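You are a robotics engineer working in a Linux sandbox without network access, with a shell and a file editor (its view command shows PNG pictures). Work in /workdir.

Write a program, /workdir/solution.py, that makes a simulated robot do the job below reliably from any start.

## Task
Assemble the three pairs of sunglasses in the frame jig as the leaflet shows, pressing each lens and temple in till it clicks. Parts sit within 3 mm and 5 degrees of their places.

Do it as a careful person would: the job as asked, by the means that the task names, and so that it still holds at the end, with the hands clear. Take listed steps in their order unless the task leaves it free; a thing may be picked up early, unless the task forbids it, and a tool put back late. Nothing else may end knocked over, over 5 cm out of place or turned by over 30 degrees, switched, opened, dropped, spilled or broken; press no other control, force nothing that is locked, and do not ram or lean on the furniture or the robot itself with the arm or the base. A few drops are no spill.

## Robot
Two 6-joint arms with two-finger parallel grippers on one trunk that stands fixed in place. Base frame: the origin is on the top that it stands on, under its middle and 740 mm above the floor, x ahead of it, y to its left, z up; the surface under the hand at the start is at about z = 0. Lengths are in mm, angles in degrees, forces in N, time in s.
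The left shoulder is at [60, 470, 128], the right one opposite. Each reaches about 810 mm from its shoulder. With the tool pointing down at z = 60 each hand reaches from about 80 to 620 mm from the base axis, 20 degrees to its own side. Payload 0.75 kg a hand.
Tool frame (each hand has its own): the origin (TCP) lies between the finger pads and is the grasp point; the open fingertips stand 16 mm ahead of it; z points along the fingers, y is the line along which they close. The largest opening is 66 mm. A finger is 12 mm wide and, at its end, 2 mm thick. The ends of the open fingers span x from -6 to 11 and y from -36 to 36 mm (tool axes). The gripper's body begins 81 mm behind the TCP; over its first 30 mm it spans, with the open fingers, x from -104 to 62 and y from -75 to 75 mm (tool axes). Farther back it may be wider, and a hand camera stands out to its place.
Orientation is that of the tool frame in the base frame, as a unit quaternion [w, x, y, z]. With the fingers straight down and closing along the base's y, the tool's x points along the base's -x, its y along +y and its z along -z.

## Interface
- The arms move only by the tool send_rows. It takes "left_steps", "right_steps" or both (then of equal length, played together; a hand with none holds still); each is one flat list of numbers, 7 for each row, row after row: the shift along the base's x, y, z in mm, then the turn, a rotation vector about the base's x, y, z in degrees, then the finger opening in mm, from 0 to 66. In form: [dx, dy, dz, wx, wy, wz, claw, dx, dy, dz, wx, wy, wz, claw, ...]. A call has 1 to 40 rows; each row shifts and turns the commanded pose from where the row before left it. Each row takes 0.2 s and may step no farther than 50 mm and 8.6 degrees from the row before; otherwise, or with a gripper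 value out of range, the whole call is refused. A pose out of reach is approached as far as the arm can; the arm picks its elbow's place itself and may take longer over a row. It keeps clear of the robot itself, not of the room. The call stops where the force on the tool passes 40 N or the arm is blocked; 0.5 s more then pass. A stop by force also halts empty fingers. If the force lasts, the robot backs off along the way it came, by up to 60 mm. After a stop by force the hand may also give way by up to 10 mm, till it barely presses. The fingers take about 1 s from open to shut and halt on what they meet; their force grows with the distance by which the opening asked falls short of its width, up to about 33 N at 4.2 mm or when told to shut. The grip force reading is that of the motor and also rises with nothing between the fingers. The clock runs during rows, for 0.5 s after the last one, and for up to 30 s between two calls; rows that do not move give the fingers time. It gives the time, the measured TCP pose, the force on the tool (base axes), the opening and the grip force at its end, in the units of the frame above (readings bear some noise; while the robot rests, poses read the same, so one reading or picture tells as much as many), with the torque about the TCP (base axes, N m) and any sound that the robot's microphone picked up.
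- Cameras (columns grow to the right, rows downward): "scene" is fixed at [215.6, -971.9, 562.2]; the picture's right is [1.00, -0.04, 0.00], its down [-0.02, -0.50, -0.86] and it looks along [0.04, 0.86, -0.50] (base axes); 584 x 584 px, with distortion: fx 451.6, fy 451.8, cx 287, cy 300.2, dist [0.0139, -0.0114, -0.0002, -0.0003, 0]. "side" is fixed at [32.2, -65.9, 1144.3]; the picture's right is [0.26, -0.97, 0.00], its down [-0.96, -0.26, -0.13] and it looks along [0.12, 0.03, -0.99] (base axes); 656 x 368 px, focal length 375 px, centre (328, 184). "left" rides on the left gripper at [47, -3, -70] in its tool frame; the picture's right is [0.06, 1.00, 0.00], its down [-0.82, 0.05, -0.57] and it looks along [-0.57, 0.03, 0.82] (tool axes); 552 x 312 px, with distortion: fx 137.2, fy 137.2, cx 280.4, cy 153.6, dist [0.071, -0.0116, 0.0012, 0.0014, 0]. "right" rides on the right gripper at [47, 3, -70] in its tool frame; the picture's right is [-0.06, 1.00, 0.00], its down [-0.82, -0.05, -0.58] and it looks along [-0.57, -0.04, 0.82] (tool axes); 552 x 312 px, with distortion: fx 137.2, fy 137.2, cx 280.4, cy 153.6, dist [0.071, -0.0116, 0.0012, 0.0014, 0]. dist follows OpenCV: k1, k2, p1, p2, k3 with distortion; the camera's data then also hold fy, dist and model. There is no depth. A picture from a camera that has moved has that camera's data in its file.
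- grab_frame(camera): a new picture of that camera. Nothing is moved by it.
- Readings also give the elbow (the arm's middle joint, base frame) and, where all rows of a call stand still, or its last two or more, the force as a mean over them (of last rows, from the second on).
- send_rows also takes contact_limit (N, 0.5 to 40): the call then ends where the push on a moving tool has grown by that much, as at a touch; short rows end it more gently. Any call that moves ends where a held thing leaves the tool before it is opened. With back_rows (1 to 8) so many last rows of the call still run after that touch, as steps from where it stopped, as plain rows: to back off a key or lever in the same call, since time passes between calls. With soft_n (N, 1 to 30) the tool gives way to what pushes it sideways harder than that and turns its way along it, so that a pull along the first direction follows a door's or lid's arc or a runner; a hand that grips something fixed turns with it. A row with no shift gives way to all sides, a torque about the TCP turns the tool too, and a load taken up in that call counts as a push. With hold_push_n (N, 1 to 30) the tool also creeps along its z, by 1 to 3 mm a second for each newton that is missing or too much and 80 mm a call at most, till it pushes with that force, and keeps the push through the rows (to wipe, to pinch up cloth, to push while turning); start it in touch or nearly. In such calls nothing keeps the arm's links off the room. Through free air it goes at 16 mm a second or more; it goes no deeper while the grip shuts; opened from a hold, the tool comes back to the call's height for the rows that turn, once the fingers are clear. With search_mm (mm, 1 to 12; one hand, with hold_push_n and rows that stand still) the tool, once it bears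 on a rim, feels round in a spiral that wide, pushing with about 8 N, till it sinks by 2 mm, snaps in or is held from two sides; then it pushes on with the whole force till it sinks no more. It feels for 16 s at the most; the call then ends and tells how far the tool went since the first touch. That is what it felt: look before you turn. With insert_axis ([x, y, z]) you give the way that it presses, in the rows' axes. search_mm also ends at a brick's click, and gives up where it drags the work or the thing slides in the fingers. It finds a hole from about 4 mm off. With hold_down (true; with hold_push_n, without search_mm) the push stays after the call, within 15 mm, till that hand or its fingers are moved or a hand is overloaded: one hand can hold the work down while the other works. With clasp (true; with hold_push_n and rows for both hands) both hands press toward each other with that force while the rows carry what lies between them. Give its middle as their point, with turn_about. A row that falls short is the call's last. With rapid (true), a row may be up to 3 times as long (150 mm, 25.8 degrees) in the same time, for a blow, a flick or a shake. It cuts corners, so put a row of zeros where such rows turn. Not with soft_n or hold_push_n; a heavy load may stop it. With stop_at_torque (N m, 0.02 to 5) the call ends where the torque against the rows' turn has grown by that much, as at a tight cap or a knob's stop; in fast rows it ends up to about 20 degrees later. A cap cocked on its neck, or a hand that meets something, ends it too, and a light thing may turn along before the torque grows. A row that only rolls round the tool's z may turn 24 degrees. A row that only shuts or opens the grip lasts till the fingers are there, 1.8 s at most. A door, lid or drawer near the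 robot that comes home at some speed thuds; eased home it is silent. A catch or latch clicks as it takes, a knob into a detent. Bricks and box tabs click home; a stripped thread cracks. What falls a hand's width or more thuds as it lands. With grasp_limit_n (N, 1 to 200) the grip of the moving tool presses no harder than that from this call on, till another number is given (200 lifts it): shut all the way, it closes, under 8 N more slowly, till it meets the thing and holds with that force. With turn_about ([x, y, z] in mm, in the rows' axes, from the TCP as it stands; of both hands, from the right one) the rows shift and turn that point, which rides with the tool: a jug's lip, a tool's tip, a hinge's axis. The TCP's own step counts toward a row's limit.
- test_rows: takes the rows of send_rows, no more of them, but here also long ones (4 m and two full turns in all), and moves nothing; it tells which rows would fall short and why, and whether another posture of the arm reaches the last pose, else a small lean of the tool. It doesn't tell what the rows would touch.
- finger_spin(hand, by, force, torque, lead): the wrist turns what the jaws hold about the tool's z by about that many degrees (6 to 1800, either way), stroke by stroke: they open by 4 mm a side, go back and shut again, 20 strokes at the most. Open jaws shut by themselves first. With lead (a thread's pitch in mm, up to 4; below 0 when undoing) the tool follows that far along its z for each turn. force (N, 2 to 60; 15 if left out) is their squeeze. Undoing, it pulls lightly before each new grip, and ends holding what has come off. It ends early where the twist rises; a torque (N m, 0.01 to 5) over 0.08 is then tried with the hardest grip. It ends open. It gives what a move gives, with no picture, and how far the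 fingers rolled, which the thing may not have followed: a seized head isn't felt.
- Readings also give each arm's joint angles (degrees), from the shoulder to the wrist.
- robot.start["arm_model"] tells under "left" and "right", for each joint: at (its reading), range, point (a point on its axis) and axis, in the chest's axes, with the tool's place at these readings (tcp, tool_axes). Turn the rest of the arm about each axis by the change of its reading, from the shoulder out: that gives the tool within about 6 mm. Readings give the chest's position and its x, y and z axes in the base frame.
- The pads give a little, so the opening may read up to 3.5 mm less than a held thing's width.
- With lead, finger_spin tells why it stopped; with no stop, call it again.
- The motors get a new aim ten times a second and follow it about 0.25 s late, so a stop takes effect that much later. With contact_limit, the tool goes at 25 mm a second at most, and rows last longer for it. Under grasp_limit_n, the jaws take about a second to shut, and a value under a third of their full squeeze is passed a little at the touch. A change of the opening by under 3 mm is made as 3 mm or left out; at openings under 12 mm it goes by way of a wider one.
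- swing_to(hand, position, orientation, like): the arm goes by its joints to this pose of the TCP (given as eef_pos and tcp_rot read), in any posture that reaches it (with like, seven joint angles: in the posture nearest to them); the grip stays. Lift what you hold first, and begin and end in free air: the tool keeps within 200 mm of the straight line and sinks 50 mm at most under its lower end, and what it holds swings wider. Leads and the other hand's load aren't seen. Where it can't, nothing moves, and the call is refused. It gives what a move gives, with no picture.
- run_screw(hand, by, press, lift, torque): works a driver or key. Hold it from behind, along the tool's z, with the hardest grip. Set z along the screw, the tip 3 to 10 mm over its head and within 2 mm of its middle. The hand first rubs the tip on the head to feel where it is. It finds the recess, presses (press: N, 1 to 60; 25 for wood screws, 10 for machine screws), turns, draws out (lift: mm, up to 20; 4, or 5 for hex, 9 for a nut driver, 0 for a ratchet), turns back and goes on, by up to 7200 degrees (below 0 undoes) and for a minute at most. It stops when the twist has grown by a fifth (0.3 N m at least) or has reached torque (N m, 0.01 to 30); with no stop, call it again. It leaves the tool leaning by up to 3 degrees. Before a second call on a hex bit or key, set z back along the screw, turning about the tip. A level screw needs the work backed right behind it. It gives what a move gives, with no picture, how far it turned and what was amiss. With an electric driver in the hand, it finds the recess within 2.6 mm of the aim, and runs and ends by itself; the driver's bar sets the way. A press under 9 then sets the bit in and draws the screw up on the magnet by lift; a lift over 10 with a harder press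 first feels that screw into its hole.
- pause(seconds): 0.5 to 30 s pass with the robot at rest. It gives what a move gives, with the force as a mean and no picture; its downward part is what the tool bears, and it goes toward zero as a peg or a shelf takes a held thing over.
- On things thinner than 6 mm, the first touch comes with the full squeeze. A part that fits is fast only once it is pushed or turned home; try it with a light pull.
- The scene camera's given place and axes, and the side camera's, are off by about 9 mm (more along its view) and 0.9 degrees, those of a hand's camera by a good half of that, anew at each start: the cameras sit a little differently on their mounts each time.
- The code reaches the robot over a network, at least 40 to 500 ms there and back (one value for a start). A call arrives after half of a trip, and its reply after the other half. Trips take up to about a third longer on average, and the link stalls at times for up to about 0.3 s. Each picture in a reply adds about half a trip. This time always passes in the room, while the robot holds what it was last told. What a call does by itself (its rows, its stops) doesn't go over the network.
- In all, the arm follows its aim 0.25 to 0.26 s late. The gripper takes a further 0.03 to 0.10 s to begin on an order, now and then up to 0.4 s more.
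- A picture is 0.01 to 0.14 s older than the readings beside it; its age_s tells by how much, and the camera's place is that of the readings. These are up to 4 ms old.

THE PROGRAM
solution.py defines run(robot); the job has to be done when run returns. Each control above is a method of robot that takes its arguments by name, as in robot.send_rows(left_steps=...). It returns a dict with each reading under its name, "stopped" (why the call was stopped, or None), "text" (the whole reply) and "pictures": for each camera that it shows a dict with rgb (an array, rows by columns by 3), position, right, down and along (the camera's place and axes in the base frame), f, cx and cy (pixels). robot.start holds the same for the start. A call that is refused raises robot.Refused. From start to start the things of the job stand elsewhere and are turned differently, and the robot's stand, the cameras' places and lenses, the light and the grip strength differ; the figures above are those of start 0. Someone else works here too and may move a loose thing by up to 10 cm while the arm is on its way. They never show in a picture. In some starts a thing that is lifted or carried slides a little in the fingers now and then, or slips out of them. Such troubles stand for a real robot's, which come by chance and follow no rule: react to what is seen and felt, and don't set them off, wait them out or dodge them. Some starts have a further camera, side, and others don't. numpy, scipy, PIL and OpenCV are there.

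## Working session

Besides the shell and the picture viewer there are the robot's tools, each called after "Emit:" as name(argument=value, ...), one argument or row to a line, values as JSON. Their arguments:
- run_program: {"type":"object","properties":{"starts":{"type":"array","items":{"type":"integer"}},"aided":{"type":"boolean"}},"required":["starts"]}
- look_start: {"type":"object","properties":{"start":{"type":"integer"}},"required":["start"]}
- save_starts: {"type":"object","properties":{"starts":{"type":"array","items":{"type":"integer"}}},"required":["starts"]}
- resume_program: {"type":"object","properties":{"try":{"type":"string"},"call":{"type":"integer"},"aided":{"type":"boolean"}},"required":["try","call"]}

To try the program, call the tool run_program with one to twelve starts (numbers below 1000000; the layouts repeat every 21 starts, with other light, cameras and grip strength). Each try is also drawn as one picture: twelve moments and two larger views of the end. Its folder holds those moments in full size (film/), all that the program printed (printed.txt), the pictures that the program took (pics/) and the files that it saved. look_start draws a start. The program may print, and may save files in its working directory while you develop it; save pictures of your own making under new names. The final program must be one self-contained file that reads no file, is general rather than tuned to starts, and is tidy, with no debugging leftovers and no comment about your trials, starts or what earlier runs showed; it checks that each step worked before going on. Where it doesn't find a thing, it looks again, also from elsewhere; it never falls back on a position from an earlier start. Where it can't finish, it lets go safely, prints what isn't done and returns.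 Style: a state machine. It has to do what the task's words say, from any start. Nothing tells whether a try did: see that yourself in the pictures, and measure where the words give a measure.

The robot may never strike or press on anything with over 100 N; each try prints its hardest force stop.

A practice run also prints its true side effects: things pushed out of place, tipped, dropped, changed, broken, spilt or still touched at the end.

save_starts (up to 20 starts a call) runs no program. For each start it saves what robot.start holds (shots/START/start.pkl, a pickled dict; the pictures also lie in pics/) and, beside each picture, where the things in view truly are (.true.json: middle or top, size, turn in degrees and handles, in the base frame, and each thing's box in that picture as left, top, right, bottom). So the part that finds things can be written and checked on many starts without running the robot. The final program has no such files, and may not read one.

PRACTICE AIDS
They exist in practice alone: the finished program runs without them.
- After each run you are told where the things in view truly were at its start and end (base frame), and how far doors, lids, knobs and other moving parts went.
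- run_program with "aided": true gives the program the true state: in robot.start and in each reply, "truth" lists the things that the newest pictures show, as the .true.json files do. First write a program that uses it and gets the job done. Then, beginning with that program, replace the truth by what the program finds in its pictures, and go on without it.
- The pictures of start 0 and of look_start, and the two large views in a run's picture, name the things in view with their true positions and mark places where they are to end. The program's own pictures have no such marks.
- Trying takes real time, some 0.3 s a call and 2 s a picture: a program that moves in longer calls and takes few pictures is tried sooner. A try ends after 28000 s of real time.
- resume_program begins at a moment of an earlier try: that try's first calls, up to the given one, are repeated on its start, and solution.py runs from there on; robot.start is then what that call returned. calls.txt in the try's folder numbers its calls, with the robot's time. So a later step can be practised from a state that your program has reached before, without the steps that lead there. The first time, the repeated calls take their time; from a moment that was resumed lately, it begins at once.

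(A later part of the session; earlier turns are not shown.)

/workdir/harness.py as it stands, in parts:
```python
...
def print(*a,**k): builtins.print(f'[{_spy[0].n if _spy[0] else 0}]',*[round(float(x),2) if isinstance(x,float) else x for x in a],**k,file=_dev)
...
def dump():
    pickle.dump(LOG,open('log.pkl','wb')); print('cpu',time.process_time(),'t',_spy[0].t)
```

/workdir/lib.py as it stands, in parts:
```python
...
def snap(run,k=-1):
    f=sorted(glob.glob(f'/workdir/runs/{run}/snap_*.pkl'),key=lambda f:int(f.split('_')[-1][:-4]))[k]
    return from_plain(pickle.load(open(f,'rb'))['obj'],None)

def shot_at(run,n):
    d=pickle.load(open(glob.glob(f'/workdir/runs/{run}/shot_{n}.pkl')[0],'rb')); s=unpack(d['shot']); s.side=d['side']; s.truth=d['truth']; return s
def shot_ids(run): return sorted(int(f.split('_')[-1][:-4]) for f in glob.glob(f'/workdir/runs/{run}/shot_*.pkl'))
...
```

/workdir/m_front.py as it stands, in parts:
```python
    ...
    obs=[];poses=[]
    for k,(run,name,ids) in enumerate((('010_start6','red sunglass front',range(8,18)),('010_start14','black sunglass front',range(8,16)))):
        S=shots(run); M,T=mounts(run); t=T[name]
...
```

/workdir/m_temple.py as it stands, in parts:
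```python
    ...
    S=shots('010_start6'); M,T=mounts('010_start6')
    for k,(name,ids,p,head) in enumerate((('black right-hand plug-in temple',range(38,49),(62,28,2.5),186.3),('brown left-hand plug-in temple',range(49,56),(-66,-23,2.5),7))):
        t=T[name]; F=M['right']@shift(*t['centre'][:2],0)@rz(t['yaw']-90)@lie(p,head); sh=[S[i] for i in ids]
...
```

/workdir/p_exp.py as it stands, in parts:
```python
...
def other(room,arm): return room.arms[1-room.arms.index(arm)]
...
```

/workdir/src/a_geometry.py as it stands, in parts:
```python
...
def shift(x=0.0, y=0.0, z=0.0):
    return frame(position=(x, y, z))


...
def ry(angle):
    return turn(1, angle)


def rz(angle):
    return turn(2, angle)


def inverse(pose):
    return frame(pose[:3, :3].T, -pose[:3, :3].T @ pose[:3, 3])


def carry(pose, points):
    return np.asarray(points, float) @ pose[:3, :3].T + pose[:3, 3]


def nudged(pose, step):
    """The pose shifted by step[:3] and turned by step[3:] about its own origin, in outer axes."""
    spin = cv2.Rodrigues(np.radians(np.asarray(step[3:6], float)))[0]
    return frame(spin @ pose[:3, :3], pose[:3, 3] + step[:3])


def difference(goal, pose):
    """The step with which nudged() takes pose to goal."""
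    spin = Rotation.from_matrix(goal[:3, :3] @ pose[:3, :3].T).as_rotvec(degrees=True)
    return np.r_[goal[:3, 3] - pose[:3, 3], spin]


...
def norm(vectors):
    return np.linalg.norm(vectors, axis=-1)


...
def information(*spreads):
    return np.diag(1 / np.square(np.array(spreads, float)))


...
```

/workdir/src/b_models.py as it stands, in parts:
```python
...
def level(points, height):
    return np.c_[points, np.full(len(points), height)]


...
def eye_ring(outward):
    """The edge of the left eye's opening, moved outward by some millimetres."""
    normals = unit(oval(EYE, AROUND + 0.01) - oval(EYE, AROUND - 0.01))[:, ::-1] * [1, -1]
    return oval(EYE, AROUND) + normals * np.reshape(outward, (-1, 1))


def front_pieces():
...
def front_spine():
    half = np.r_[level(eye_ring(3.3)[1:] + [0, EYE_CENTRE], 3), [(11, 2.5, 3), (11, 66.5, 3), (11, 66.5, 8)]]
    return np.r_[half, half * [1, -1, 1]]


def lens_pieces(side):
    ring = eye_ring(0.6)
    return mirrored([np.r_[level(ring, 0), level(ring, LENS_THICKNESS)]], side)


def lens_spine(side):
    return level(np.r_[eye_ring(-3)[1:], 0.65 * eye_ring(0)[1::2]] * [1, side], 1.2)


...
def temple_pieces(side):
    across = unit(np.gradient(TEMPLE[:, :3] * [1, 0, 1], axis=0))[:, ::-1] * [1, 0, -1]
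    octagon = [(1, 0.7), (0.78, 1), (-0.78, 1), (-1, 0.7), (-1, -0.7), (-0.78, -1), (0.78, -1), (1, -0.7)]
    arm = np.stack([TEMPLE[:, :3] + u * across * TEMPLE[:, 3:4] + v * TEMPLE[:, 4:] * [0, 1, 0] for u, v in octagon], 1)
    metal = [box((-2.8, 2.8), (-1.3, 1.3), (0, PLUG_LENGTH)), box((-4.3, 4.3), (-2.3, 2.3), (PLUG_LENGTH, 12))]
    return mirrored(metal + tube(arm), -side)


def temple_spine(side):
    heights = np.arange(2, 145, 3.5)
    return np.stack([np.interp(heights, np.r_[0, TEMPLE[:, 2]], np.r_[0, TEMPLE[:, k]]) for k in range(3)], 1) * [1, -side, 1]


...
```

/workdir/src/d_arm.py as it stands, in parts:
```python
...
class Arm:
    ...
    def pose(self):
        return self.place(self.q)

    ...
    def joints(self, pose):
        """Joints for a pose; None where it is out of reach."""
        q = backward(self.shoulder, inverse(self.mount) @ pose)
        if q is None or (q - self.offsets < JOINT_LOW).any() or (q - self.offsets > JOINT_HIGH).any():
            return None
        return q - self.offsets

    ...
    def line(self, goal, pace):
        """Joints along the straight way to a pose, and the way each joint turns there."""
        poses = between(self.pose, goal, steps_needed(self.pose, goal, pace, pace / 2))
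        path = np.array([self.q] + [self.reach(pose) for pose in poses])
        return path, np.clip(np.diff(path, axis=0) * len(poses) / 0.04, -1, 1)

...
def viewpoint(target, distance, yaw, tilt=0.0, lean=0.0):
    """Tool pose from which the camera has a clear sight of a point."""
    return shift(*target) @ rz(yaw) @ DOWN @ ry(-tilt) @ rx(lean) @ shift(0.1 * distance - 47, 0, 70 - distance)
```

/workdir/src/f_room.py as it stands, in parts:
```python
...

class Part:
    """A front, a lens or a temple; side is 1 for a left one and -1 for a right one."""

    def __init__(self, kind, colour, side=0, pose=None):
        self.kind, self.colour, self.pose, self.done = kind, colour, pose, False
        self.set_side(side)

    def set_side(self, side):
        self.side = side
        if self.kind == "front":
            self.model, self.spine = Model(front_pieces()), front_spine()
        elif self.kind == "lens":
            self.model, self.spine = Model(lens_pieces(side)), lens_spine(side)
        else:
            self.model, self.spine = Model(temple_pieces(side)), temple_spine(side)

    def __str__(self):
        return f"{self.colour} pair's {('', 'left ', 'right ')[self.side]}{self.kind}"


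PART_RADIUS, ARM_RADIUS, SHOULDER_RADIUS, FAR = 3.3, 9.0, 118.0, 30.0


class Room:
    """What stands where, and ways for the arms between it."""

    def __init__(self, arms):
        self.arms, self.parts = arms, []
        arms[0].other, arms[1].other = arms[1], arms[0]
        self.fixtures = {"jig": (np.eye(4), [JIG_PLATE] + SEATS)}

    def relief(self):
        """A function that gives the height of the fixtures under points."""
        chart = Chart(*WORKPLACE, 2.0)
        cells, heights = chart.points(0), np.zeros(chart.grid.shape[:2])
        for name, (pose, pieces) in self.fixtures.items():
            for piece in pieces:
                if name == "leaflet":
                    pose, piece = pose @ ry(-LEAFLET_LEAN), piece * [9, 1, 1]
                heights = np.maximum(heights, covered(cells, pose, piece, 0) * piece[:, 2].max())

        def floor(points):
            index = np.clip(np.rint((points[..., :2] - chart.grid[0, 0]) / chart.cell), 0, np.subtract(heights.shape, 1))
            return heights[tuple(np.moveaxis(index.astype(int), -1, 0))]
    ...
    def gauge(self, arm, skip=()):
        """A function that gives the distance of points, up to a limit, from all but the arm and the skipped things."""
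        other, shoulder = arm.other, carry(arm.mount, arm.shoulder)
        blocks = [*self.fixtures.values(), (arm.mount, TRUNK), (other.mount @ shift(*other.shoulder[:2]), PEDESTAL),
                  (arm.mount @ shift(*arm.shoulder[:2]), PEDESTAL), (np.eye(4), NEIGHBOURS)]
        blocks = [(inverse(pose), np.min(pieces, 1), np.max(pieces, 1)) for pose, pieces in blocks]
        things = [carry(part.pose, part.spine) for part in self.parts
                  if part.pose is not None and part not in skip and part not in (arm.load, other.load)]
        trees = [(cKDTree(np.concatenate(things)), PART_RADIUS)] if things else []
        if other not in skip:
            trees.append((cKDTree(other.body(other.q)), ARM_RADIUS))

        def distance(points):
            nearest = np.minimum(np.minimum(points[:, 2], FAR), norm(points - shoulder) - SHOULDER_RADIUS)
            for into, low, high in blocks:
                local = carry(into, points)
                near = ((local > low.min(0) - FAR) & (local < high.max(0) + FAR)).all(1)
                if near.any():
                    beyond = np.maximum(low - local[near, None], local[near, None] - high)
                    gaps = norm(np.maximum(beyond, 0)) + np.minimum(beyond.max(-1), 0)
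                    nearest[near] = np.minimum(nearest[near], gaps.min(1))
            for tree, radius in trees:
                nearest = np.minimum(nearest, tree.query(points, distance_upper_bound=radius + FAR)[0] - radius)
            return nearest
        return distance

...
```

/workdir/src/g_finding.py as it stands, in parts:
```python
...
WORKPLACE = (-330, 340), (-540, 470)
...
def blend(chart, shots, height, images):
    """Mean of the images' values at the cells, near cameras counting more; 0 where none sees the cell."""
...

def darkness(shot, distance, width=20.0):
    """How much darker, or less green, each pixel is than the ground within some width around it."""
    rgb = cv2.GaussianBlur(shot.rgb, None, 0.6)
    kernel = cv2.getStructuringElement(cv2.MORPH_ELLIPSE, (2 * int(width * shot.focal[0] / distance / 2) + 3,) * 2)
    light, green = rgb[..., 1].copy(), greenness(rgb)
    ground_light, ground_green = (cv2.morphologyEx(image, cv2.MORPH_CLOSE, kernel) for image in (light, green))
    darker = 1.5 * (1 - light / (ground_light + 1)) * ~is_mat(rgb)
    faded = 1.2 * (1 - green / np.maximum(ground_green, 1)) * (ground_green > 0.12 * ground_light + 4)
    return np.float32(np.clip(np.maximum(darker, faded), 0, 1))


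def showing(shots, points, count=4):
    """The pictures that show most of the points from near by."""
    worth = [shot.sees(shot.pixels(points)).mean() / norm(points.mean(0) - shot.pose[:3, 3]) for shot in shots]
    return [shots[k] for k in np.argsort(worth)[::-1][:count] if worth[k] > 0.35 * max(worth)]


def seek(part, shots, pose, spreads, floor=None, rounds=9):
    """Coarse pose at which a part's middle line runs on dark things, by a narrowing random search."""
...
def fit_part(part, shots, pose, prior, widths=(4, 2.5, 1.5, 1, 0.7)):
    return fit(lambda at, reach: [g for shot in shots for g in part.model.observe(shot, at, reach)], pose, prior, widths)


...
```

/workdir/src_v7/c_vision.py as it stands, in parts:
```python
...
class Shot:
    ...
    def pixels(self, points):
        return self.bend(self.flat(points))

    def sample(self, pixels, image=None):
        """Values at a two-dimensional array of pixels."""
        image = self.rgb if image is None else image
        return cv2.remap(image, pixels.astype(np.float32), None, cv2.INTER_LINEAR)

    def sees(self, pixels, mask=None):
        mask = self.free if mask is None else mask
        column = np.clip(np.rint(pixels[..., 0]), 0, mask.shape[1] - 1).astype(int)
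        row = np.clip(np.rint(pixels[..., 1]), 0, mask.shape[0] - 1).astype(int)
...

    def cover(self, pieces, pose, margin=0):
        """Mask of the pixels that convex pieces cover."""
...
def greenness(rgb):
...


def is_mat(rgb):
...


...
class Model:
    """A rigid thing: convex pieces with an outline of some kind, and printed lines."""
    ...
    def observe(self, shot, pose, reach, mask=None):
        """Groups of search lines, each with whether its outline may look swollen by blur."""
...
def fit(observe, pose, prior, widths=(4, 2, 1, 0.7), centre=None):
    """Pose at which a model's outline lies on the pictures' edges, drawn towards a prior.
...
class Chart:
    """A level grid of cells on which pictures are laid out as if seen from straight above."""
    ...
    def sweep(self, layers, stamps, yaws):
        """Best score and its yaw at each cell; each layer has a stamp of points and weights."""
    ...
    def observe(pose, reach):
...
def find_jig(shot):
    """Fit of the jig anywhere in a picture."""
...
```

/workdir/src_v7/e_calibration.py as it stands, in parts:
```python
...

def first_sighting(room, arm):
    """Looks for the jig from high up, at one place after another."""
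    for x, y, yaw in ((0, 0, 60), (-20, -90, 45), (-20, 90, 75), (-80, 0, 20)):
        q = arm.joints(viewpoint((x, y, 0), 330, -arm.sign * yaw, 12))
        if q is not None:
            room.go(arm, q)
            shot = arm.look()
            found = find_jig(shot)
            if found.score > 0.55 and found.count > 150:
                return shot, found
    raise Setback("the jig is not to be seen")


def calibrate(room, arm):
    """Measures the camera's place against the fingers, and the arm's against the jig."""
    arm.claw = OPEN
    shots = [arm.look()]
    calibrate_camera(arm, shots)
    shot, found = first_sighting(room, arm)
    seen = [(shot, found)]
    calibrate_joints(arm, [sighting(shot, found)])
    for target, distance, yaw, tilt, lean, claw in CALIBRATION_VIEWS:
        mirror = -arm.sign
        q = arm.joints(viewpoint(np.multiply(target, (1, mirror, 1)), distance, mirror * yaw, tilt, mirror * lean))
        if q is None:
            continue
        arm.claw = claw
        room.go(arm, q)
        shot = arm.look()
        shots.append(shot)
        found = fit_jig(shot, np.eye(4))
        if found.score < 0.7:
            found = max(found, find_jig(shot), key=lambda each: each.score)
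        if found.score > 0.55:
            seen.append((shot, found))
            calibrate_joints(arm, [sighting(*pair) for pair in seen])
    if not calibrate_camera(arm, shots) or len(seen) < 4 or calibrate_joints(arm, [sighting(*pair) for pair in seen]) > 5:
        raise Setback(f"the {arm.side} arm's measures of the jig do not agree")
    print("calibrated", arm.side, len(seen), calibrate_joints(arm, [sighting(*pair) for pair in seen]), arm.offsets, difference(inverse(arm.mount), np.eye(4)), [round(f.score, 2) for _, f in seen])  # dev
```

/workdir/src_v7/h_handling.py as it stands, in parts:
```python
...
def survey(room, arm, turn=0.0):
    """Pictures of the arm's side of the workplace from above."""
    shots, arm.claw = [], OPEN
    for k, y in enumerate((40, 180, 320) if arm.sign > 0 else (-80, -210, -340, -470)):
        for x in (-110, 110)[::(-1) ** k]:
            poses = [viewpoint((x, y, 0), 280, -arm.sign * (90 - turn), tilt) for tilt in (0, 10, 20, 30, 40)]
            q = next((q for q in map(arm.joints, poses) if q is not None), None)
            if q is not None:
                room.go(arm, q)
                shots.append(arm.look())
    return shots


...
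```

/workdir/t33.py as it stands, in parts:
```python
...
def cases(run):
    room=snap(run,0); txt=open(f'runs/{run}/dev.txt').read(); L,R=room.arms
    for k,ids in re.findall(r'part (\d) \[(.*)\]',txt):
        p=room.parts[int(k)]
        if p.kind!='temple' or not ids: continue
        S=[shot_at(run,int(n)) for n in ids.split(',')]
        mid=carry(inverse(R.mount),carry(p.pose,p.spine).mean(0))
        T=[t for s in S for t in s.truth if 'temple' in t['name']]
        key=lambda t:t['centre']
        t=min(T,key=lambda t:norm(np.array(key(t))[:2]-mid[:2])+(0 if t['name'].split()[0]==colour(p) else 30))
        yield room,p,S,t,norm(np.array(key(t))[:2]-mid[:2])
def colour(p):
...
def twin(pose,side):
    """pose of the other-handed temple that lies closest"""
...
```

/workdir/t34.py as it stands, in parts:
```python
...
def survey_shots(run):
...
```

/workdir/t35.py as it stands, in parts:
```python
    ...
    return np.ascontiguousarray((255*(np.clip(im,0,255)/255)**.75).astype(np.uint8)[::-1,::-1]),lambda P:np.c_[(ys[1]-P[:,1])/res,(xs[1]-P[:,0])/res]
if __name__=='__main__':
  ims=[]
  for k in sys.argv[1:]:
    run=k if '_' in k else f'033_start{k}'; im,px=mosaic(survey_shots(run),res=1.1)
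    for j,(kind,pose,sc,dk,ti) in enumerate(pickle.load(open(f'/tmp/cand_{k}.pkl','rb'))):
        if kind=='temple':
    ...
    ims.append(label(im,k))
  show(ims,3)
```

View /workdir/v/a.png

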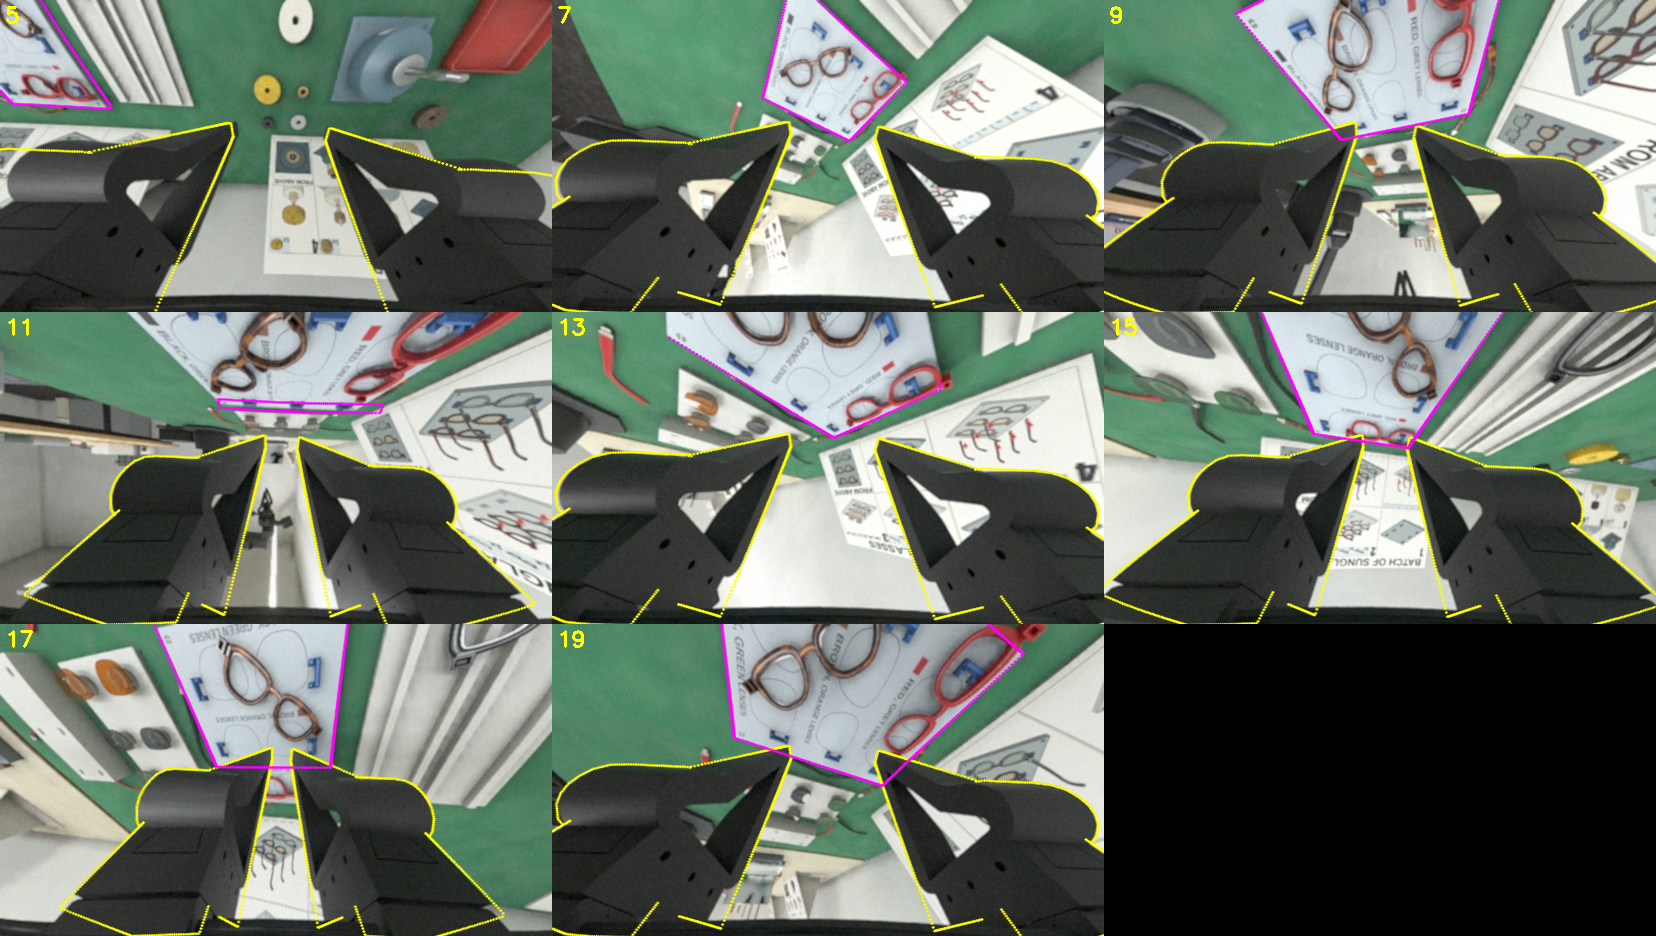

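```bash
cd /workdir; cat > t37.py <<'E'
from t34 import *
from t33 import cases,twin,colour
out=[]
for run in sys.argv[2:]:
    S=survey_shots(run)
    for room,p,C,t,d in cases(run):
        side=1 if 'left' in t['name'] else -1
        p.set_side(-1); coarse=seek(p,C,p.pose,np.array([3,3,3,4,4,3.]),room.relief())[0]
        f=fit_part(p,C,coarse,information(4,4,4,5,5,5),(3,2,1,.7)); fits={}
        for s in (-1,1):
            q=Part('temple',None,s); fits[s]=fit_part(q,C,f.pose if s==-1 else twin(f.pose,-1),information(4,4,4,5,5,5),(2,1,.7,.5,.5))
        a=fits[side]; near=showing(S,carry(p.pose,p.spine))
        def at(shots,P,pose):
            v=[s.sample(s.pixels(carry(pose,P))[None])[0].min(-1).max() for s in shots if s.sees(s.pixels(carry(pose,P))).all()]; return np.round(sorted(v))
        sp=temple_spine(-1)
        print(run[4:],t['name'][:12],colour(p),np.median(p.tints,0).round(),'%.2f %.2f'%(a.score,a.score-fits[-side].score),'face',int(np.sign(a.pose[2,1])),'plug',at(near,sp[1:3],p.pose),'tip',at(near,sp[-3:-1],p.pose),'close',at(C,sp[2:3],a.pose))
        out.append((run,t['name'],a.pose,a.score))
pickle.dump(out,open(f'/tmp/ref_{sys.argv[1]}.pkl','wb'))
E
(python t37.py a 034_start1{1,2,3,4} > /tmp/a.txt &  python t37.py b 034_start{15,16,17,19,20} > /tmp/b.txt; wait); cat /tmp/a.txt /tmp/b.txt
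```

```text
start11 red left-han red [145.  76.  54.] 0.86 0.06 face -1 plug [ 74.  98. 144. 170.] tip [ 46.  67.  75. 152.] close [ 94. 224. 245. 255.]
start11 red right-ha red [113.  61.  46.] 0.86 0.08 face -1 plug [ 86. 114. 134. 147.] tip [43. 46. 46. 53.] close [118. 136. 163. 222.]
start11 black right- black [41. 71. 46.] 0.73 0.10 face -1 plug [138. 188. 189. 238.] tip [27. 33. 38. 44.] close [111. 111. 160. 242.]
start11 black left-h black [57. 60. 50.] 0.72 0.03 face -1 plug [ 79.  94. 135. 138.] tip [35. 93.] close [ 52.  75.  96. 128.]
start11 brown right- black [83. 87. 63.] 0.89 0.10 face -1 plug [ 60. 133. 223.] tip [33. 59. 76. 88.] close [ 60.  85. 104. 205.]
start11 brown left-h black [76. 75. 48.] 0.83 0.13 face -1 plug [ 94. 101. 127. 239.] tip [36. 44. 50.] close [ 95.  99. 141. 215.]
start12 black left-h black [86. 90. 83.] 0.64 0.00 face -1 plug [ 68. 177. 201. 226.] tip [ 33.  42. 143. 228.] close [25. 27. 30. 33.]
start12 brown left-h brown [76. 70. 53.] 0.88 -0.00 face -1 plug [ 78.  81. 119.] tip [45. 87. 91.] close [ 81. 228. 230. 247.]
start12 black right- black [31. 34. 30.] 0.83 0.12 face -1 plug [133. 137. 158.] tip [30. 35. 35.] close [ 84. 134. 164. 248.]
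start12 brown right- brown [60. 44. 29.] 0.72 0.09 face -1 plug [125. 137. 190.] tip [25. 30. 31. 33.] close [ 92. 125. 142. 255.]
start12 red right-ha red [116.  51.  45.] 0.79 0.16 face -1 plug [ 72.  85. 124. 200.] tip [38. 43. 45. 61.] close [ 45.  94. 123. 133.]
start12 red left-han red [145.  65.  62.] 0.69 0.13 face 1 plug [ 94. 134. 140. 173.] tip [29. 40. 76.] close [137. 154. 160. 236.]
start13 red right-ha red [130.  47.  41.] 0.50 0.02 face -1 plug [ 46.  70. 217.] tip [ 28. 104. 108. 182.] close [ 10. 141. 153. 156.]
start13 brown left-h brown [83. 51. 33.] 0.83 0.12 face -1 plug [ 53. 140. 158.] tip [47. 47. 48.] close [112. 114. 249. 255.]
start13 black right- black [38. 56. 36.] 0.74 0.14 face -1 plug [103. 162. 190. 254.] tip [24. 39. 53.] close [105. 108. 116. 133.]
start13 brown right- brown [82. 73. 50.] 0.84 0.14 face -1 plug [110. 122. 231. 234.] tip [29. 36. 65. 97.] close [126. 142. 155. 184.]
start13 black left-h black [28. 39. 27.] 0.80 0.17 face -1 plug [ 89. 106. 111. 125.] tip [34. 34. 49. 59.] close [ 39.  69. 129. 146.]
start14 black right- black [39. 56. 39.] 0.81 0.10 face -1 plug [ 46. 191. 254.] tip [33. 43. 58.] close [187. 201. 254.]
start14 black left-h black [36. 36. 30.] 0.82 0.07 face -1 plug [186. 238.] tip [30. 32. 47.] close [ 95. 109. 251.]
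start14 red right-ha red [144.  49.  43.] 0.84 0.06 face -1 plug [114. 136. 236. 255.] tip [ 45.  97. 121.] close [ 58.  70. 139. 162.]
start14 brown left-h brown [74. 62. 39.] 0.84 0.10 face -1 plug [80. 85. 91.] tip [51. 51. 61. 67.] close [ 66.  82. 187. 254.]
start14 red left-han red [150.  55.  45.] 0.38 0.03 face -1 plug [35. 43. 58. 59.] tip [ 62. 162. 181.] close [34. 36. 38. 40.]
start14 brown right- brown [84. 63. 38.] 0.83 0.16 face -1 plug [ 99. 208. 220. 229.] tip [32. 35. 36.] close [ 85. 124. 151. 160.]
start15 brown right- brown [65. 57. 38.] 0.94 0.17 face -1 plug [ 68.  77. 116. 120.] tip [33. 34. 40. 71.] close [ 74. 107. 108. 141.]
start15 red right-ha red [129.  36.  32.] 0.91 0.16 face -1 plug [100. 111. 116.] tip [ 31.  33. 100.] close [ 67.  89.  97. 114.]
start15 black left-h black [19. 25. 18.] 0.84 0.17 face -1 plug [74. 80. 80. 85.] tip [13. 17. 23.] close [ 40.  97.  97. 213.]
start15 black right- black [33. 32. 27.] 0.85 0.16 face 1 plug [ 82. 101. 118. 137.] tip [24. 27. 52.] close [ 48.  78. 101. 123.]
start15 brown left-h brown [58. 39. 25.] 0.85 0.10 face -1 plug [ 92. 114. 114. 115.] tip [ 33.  34.  43. 157.] close [ 55. 104. 122. 150.]
start15 red left-han red [127.  70.  61.] 0.84 0.13 face -1 plug [126. 129. 132. 193.] tip [56. 72. 76. 88.] close [ 54.  86. 112. 214.]
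start16 brown right- brown [116.  85.  63.] 0.88 0.11 face -1 plug [ 92. 107. 204. 255.] tip [ 40.  71. 106. 212.] close [189. 206. 222. 224.]
start16 red right-ha red [181.  75.  66.] 0.91 0.09 face -1 plug [102. 228. 255.] tip [ 46.  65.  83. 157.] close [197. 197. 205. 229.]
start16 black left-h black [49. 56. 52.] 0.82 0.09 face -1 plug [142. 244. 255. 255.] tip [35. 37. 47.] close [ 97. 138. 189. 249.]
start16 red left-han red [157.  59.  54.] 0.82 0.06 face -1 plug [ 90. 160. 167. 182.] tip [50. 58. 63.] close [111. 168. 174. 176.]
start16 black right- black [34. 50. 40.] 0.72 0.07 face -1 plug [124. 132. 141. 149.] tip [23. 25. 39.] close [ 90. 153. 155. 156.]
start16 brown left-h brown [98. 75. 50.] 0.82 0.11 face -1 plug [ 83. 153. 250. 255.] tip [56. 68. 73.] close [ 71.  96. 191. 238.]
start17 black right- black [39. 58. 42.] 0.81 0.12 face -1 plug [122. 123. 154. 160.] tip [21. 34. 35. 44.] close [142. 147. 165. 168.]
start17 red left-han red [105.  63.  50.] 0.44 0.02 face 1 plug [37. 46. 58. 64.] tip [51. 54. 62.] close [24. 38. 41. 46.]
start17 black left-h black [35. 49. 38.] 0.73 0.08 face -1 plug [128. 136. 163. 183.] tip [27. 33. 37. 41.] close [113. 143. 147. 154.]
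start17 red left-han red [127.  61.  55.] 0.58 0.01 face 1 plug [ 43.  44.  51. 203.] tip [45. 56. 58. 59.] close [38. 45. 46. 52.]
start17 brown left-h brown [78. 66. 43.] 0.87 0.14 face -1 plug [ 66. 111. 122. 139.] tip [42. 55. 56.] close [131. 139. 156. 184.]
start17 brown right- brown [69. 64. 45.] 0.83 0.14 face -1 plug [114. 132. 154.] tip [ 43.  50.  93. 120.] close [110. 174. 181. 243.]
start19 black left-h black [40. 42. 39.] 0.62 -0.04 face -1 plug [168. 248.] tip [22. 33. 49.] close [ 14.  15.  71. 130.]
start19 black right- black [38. 48. 40.] 0.78 0.12 face -1 plug [ 99. 243. 253.] tip [27. 30. 45.] close [ 93. 189. 220.]
start19 red left-han red [182.  63.  59.] 0.84 0.17 face -1 plug [157. 162. 183. 190.] tip [19. 53. 54. 58.] close [103. 136. 150.]
start19 brown left-h brown [67. 61. 42.] 0.84 0.09 face -1 plug [ 79. 106. 140. 202.] tip [52. 55. 61.] close [ 73. 140. 165. 190.]
start19 red right-ha red [151.  70.  60.] 0.89 0.18 face -1 plug [113. 125. 148. 189.] tip [49. 50. 55. 57.] close [ 76.  83. 109.]
start19 brown right- brown [103.  84.  69.] 0.79 0.21 face -1 plug [105. 153. 243. 249.] tip [ 42.  60.  88. 143.] close [ 70. 105. 105. 179.]
start20 black left-h black [74. 95. 77.] 0.85 0.16 face -1 plug [176. 188. 190. 255.] tip [ 41.  45.  58. 232.] close [116. 216. 229. 248.]
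start20 red right-ha red [153.  77.  64.] 0.76 0.19 face -1 plug [100. 252. 255.] tip [55. 60. 63. 66.] close [ 77. 115. 144. 166.]
start20 red left-han red [129.  73.  61.] 0.80 0.05 face -1 plug [ 43.  59.  73. 112.] tip [61. 63.] close [ 51. 115. 139. 155.]
start20 black right- black [39. 53. 40.] 0.78 0.15 face -1 plug [112. 149. 165. 231.] tip [29. 31. 49. 66.] close [100. 130. 154. 180.]
start20 brown right- brown [93. 82. 58.] 0.92 0.16 face -1 plug [167. 169. 179. 236.] tip [55. 55. 61. 62.] close [103. 151. 170. 189.]
start20 brown left-h brown [107.  95.  79.] 0.80 0.24 face -1 plug [189. 216. 254. 254.] tip [ 61.  87.  95. 101.] close [174. 190. 203. 238.]
```

```bash
cd /workdir; python - <<'E'
def sub(f,a,b):
    s=open(f).read(); assert s.count(a)>=1,(f,a); open(f,'w').write(s.replace(a,b,1))
s=open('src/g_finding.py').read()
head=s[:s.index('def darkness(')]
new='''def cues(shot, distance, width):
    """For each pixel, how much it differs from the ground within some width, and how much it looks like a plug."""
    rgb = cv2.GaussianBlur(shot.rgb, None, 0.6)
    size = min(2 * int(width * shot.focal[0] / distance / 2) + 3, 81)
    kernel = cv2.getStructuringElement(cv2.MORPH_ELLIPSE, (size, size))
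    light, green, mat = rgb[..., 1].copy(), greenness(rgb), is_mat(rgb)
    ground_light, ground_green = (cv2.morphologyEx(image, cv2.MORPH_CLOSE, kernel) for image in (light, green))
    darker = 1.5 * (1 - light / (ground_light + 1)) * ~mat
    faded = 1.2 * (1 - green / np.maximum(ground_green, 1)) * (ground_green > 0.12 * ground_light + 4)
    dark = np.clip(np.maximum(darker, faded), 0, 1)
    metal = np.clip(3 * rgb.min(-1) / np.percentile(np.r_[light[mat], 120], 60) - 1.5, 0, 1)
    return np.float32(np.dstack([dark, dark * metal]))


def showing(shots, points, count=4):
    """The pictures that show most of the points from near by."""
    worth = [shot.sees(shot.pixels(points)).mean() / norm(points.mean(0) - shot.pose[:3, 3]) for shot in shots]
    return [shots[k] for k in np.argsort(worth)[::-1][:count] if worth[k] > 0.35 * max(worth)]


def without(shots, parts, margin=1):
    """The pictures with some parts masked out."""
    shots = [copy.copy(shot) for shot in shots]
    for shot, part in itertools.product(shots, parts):
        shot.free = shot.free & 1 - shot.cover(part.model.pieces, part.pose, margin)
    return shots


def seek(part, shots, axes, spreads, floor=None):
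    """Coarse pose at which a part's stamp matches the pictures, and how well, by a narrowing random search.

    The part is shifted along the given axes and turned about them.
    """
    random, (points, weights) = np.random.default_rng(0), part.stamp
    arms, distances = carry(inverse(axes) @ part.pose, points), [norm(part.middle - shot.pose[:3, 3]) for shot in shots]
    images = [cues(shot, distance, part.breadth) for shot, distance in zip(shots, distances)]
    mean, covariance = np.zeros(6), np.diag(np.square(spreads))
    for blur in np.geomspace(4.0, 1.5, 9):
        steps = random.multivariate_normal(mean, covariance, 500)
        spins = Rotation.from_rotvec(steps[:, 3:], degrees=True).as_matrix()
        points = carry(axes, arms @ spins.transpose(0, 2, 1) + steps[:, None, :3])
        total, count = 0, 0.02
        for shot, image, distance in zip(shots, images, distances):
            pixels = shot.pixels(points)
            seen = shot.sees(pixels)
            values = shot.sample(pixels, cv2.GaussianBlur(image, None, blur * shot.focal[0] / distance))
            total, count = total + ((values * weights).sum(-1) * seen).sum(1), count + seen @ np.maximum(weights[:, 0], 0)
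        score = total / count - 0.002 * norm(steps / spreads) ** 2
        if floor is not None:
            score -= 0.01 * np.abs((points[..., 2] - floor(points))[:, weights[:, 0] > 0].min(1) - 2.5)
        best = steps[np.argsort(-score)[:40]]
        mean, covariance = best.mean(0), 1.2 * np.cov(best.T, ddof=0) + np.outer(best.mean(0) - mean, best.mean(0) - mean)
    return axes @ nudged(np.eye(4), mean) @ inverse(axes) @ part.pose, float(np.sort(total / count)[-20])


def fit_part(part, shots, pose, prior, widths=(3, 2, 1, 0.7)):
    return fit(lambda at, reach: [g for shot in shots for g in part.model.observe(shot, at, reach)], pose, prior, widths)


def lying(side, face):
    """Pose of a temple that lies along x on level ground; face is 1 where its left face is on top."""
    return shift(-70, 0, 2.5) @ ry(90) @ rz(90 * face) @ rz(-10 * side)


def tint(part, shots):
    """Median colour along a part's middle line."""
    points = carry(part.pose, part.spine[part.spine[:, 2] > 16] if part.kind == "temple" else part.spine)
    pixels = [shot.pixels(points) for shot in shots]
    colours = [shot.sample(where[None])[0][shot.sees(where)] for shot, where in zip(shots, pixels)]
    return np.median(np.concatenate(colours + [np.ones((1, 3))]), axis=0)


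def spot(kind, shots, floor, area=WORKPLACE, count=10):
    """Whatever in the pictures looks like a part of some kind, the likeliest first."""
    shape, chart, heights = Part(kind), Chart(*area, 2.0), (3, 12, 22, 36)
    images, low = [cues(shot, max(shot.pose[2, 3], 100), shape.breadth) for shot in shots], floor(chart.points(0)) < 60
    layers = [[cv2.GaussianBlur(blend(chart, shots, height, [image[..., k].copy() for image in images]), None, 0.8) * low
               for k in range(2 if kind == "temple" else 1)] for height in heights]
    spotted = []
    for rest in [lying(-1, 1), lying(-1, -1)] if kind == "temple" else [np.eye(4)]:
        stamps = [(carry(rest, shape.stamp[0])[weights != 0, :2], weights[weights != 0]) for weights in shape.stamp[1].T]
        peaks = [(score, shift(z=height - 3) @ pose) for height, layer in zip(heights, layers)
                 for score, pose in chart.peaks(*chart.sweep(layer, stamps, np.arange(0, 360, 5)), count, 10)]
        tried = []
        for score, pose in sorted(peaks, key=lambda peak: -peak[0]):
            if score > 0.25 and all(norm(difference(pose, other) * [1, 1, 0, 0, 0, 1]) > 18 for other in tried):
                tried.append(pose)
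                part = Part(kind, pose @ rest)
                near = showing(shots, part.points)
                coarse, match = seek(part, near, shift(*part.middle), np.array([6, 6, 8, 8, 8, 5.0]), floor)
                found = fit_part(part, near, coarse, information(4, 4, 4, 5, 5, 5), (1.5, 1, 0.7))
                part.pose, part.quality = found.pose, found.score * match
                part.tint = tint(part, near)
                spotted.append(part)
    distinct = []
    for part in sorted(spotted, key=lambda part: -part.quality):
        if overlap(part, distinct) < 0.45:
            distinct.append(part)
    return distinct


def overlap(part, others):
    """Share of a part that lies where others lie, seen from above."""
    if not others:
        return 0.0
    tree = cKDTree(np.concatenate([other.points for other in others]) * [1, 1, 0.3])
    return np.mean(tree.query(part.points * [1, 1, 0.3])[0] < 5)
'''
open('src/g_finding.py','w').write(head+new)
s=open('src/f_room.py').read()
a,b=s.index('class Part:'),s.index('PART_RADIUS, ARM')
open('src/f_room.py','w').write(s[:a]+'''class Part:
    """A front, a lens or a temple. Its colour is that of its pair; side is 1 for left and -1 for right."""

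    def __init__(self, kind, pose=None, side=-1):
        self.kind, self.pose, self.colour, self.done = kind, pose, None, False
        self.breadth = 55.0 if kind == "lens" else 20.0
        self.set_side(side)

    def set_side(self, side):
        self.side = side
        if self.kind == "front":
            self.model, self.spine = Model(front_pieces()), front_spine()
            self.stamp = stamp((self.spine, 1, 0))
        elif self.kind == "lens":
            self.model, self.spine = Model(lens_pieces(side)), lens_spine(side)
            self.stamp = stamp((self.spine, 1, 0), (level(eye_ring(5) * [1, side], 1.2), -0.7, 0))
        else:
            self.model, self.spine = Model(temple_pieces(side)), temple_spine(side)
            beyond = np.array([2.5 * self.spine[-1] - 1.5 * self.spine[-2], (0, 0, -6)])
            self.stamp = stamp((self.spine, 1, 0), (self.spine[:3], 0, 0.3), (beyond, -0.15, 0))

    @property
    def points(self):
        return carry(self.pose, self.spine)

    @property
    def middle(self):
        return self.points.mean(0)

    def __str__(self):
        return f"{self.colour} pair's {'' if self.kind == 'front' else ('left ' if self.side > 0 else 'right ')}{self.kind}"


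def stamp(*groups):
    """Points with a weight for each of the two cues; the points of a group share its weights."""
    return (np.concatenate([points for points, *_ in groups]),
            np.concatenate([np.tile(weights, (len(points), 1)) / len(points) for points, *weights in groups]))


'''+s[b:])
sub('src/f_room.py','things = [carry(part.pose, part.spine) for part','things = [part.points for part')
sub('src/e_calibration.py','''        if found.score < 0.7:
            found = max(found, find_jig(shot), key=lambda each: each.score)
        if found.score > 0.55:
''','''        if len(seen) < 3 and found.score < 0.6:
            found = max(found, find_jig(shot), key=lambda each: each.score * (norm(each.pose[:3, 3]) < 45))
        if found.score > 0.5:
''')
sub('src/e_calibration.py','''        q = arm.joints(viewpoint(np.multiply(target, (1, mirror, 1)), distance, mirror * yaw, tilt, mirror * lean))
        if q is None:
            continue
''','''        q = first_reached(arm, [viewpoint(np.subtract(target, (0.6 * nearer, nearer, 0)) * (1, mirror, 1), distance,
                                          mirror * yaw, tilt + 0.15 * nearer, mirror * lean) for nearer in (0, 30, 60, 90)])
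        if q is None:
            continue
''')
sub('src/e_calibration.py','def first_sighting(','''def first_reached(arm, poses):
    return next((q for q in map(arm.joints, poses) if q is not None), None)


def first_sighting(''')
sub('src/e_calibration.py','found.score > 0.55 and found.count > 150','found.score > 0.5 and found.count > 150')
sub('src/h_handling.py','''            poses = [viewpoint((x, y, 0), 280, -arm.sign * (90 - turn), tilt) for tilt in (0, 10, 20, 30, 40)]
            q = next((q for q in map(arm.joints, poses) if q is not None), None)
''','''            q = first_reached(arm, [viewpoint((x, y, 0), 280, -arm.sign * (90 - turn), tilt) for tilt in range(0, 50, 10)])
''')
E
cat > t34.py <<'E'
from lib import *
import re,sys,json
def truth(run):
    T={}
    for n in shot_ids(run):
        if n<=64:
            for t in shot_at(run,n).truth: T[t['name']]=t
    return T
def bbox_centre(p):
    C=np.concatenate(p.model.pieces); return carry(p.pose,(C.min(0)+C.max(0))/2)
def survey_shots(run):
    ids=re.search(r'survey \[(.*)\]',open(f'runs/{run}/dev.txt').read())[1]; return [shot_at(run,int(n)) for n in ids.split(',')]
def runof(k): return k if '_' in k else f'033_start{k}' if int(k)<11 else f'034_start{k}'
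def report(k,room,P,T):
    R=room.arms[1]; used=set(); out=[]
    for p in P:
        c=carry(inverse(R.mount),bbox_centre(p)); same=[t for t in T.values() if ('in temple' if p.kind=='temple' else 'sunglass front') in t['name']]
        t=min(same,key=lambda t:norm(t['centre'][:2]-c[:2])); d=norm(t['centre'][:2]-c[:2]); hit=d<25 and t['name'] not in used
        if hit: used.add(t['name'])
        if hit or p.quality>.3: out.append(f"{p.kind[0]}{'+' if hit else '-'}{p.quality:.2f}"+(f"({d:.0f})" if hit and d>14 else '' if hit else f"@{p.pose[0,3]:.0f},{p.pose[1,3]:.0f}"))
    print(k,' '.join(out),'MISSING',[(n[:12],carry(R.mount,t['centre']).round()) for n,t in T.items() if ('in temple' in n or 'sunglass front' in n) and n not in used])
if __name__=='__main__':
  for k in sys.argv[1:]:
    run=runof(k); room=snap(run,0); S=survey_shots(run); t0=time.process_time()
    P=spot('front',S,room.relief(),count=8); P+=spot('temple',without(S,P[:3]),room.relief()); report(k,room,P,truth(run))
    pickle.dump([(p.kind,p.pose,p.quality,1,p.tint) for p in P],open(f'/tmp/cand_{k}.pkl','wb'))
E
sed -i "s/run=k if '_' in k else f'033_start{k}'/run=runof(k)/" t35.py
time (python t34.py 0 1 2 3 4 5 6 7 8 9 > /tmp/a.txt &  python t34.py 10 11 12 13 14 15 16 17 19 20 > /tmp/b.txt; wait); cat /tmp/a.txt /tmp/b.txt
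```

```text
0 f+0.79 f+0.67 f+0.65 t+0.98 t+0.81 t+0.81 t+0.78 t+0.72 t+0.56 MISSING []
1 f+0.65 f+0.65 f+0.54 t+0.87 t+0.74 t+0.69 t+0.57 t+0.56 t+0.54 MISSING []
2 f+0.75 f+0.70 f+0.65 t+1.06 t+0.80 t+0.80 t+0.69 t-0.63@-143,262 t+0.63 t+0.50 t-0.37@-43,247 MISSING []
3 f+0.68 f+0.56 f+0.45 t+1.11 t+0.89 t+0.80 t+0.76 t+0.52 t+0.47 MISSING []
4 f+0.81(16) f+0.57(19) f+0.54(20) t+1.12 t+1.07 t+0.97 t+0.82 t+0.62(15) t+0.51 MISSING []
5 f+0.67 f+0.59 f+0.58 t+1.14 t+1.13 t+1.05 t+0.87 t+0.72 t+0.66 t-0.50@65,276 MISSING []
6 f+0.82 f+0.71(15) f+0.44(17) t+1.12 t+0.81 t+0.79 t+0.57 t-0.45@107,267 t+0.43 MISSING [('brown right-', array([ 159., -278.,    2.]))]
7 f+0.83 f+0.58 f+0.50 t+1.01 t+1.00 t+0.97 t+0.96 t+0.80 t+0.68 MISSING []
8 f+0.67 f+0.51 f+0.48(14) t+1.09 t+0.70 t+0.67 t+0.65 t+0.64 t+0.46 t-0.30@-169,-418 MISSING []
9 f+0.86 f+0.60(17) f+0.57(17) t+1.06 t+0.96 t+0.84 t+0.83 t+0.82 t-0.76@-51,267 t+0.67 t-0.38@148,-271 MISSING []
10 f+0.88 f+0.57 f+0.54 t+1.04 t+0.85 t+0.82 t+0.67 t+0.64 t+0.45 t-0.39@32,265 MISSING []
11 f+0.67 f+0.52 f+0.38 t+0.96 t+0.90 t+0.73 t+0.59 t+0.29 MISSING [('black left-h', array([  76., -414.,    4.]))]
12 f+0.78 f+0.64 f+0.61 t+0.99 t+0.68 t+0.67 t+0.67 t+0.64 t+0.45 MISSING []
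13 f+0.77 f+0.48 f+0.46 t+0.86 t+0.79 t+0.79 t+0.69 t-0.54@68,273 t+0.43 t-0.35@73,265 MISSING [('red left-han', array([  18., -431.,    5.]))]
14 f+0.70 f+0.63 f+0.62 t+1.05 t+1.04 t+0.93 t-0.84@113,258 t+0.83 t+0.73 t-0.65@136,270 t-0.50@199,-227 t-0.49@-60,255 MISSING [('red left-han', array([ 158., -238.,    5.]))]
15 f+0.86 f+0.69 f+0.59 t+1.02 t+0.93 t+0.88 t+0.81 t+0.79 t+0.72 t-0.65@-105,257 t-0.56@222,-438 t-0.50@-140,292 MISSING []
16 f+0.84 f+0.70 f+0.59 t+1.21 t+1.03 t+0.96 t+0.88 t+0.85 t+0.71 t-0.35@-165,-374 MISSING []
17 f+0.69 f+0.58 f+0.58 t+0.94 t+0.78 t+0.75 t+0.71 t+0.62 t+0.51 t-0.45@91,236 MISSING []
19 f+0.91 f+0.65 f+0.56 t+1.06 t+1.01 t+0.89 t+0.87 t-0.78@-187,274 t+0.70 t+0.60 MISSING []
20 f+0.75 f+0.73 f+0.53 t+1.11 t+0.99 t+0.95 t+0.64 t+0.58 t+0.52 t-0.47@83,257 MISSING []
real	3m55.515s
user	7m20.343s
sys	0m23.398s
```

```bash
cd /workdir; sed -i 's/im,px=mosaic(survey_shots(run),res=1.1)/im,px=mosaic(survey_shots(run),(-200,280),(-570,-130),res=.95)/; s/show(ims,3)/show(ims,4)/' t35.py; python t35.py 6 11 13 14
```

```text
(no output)
```

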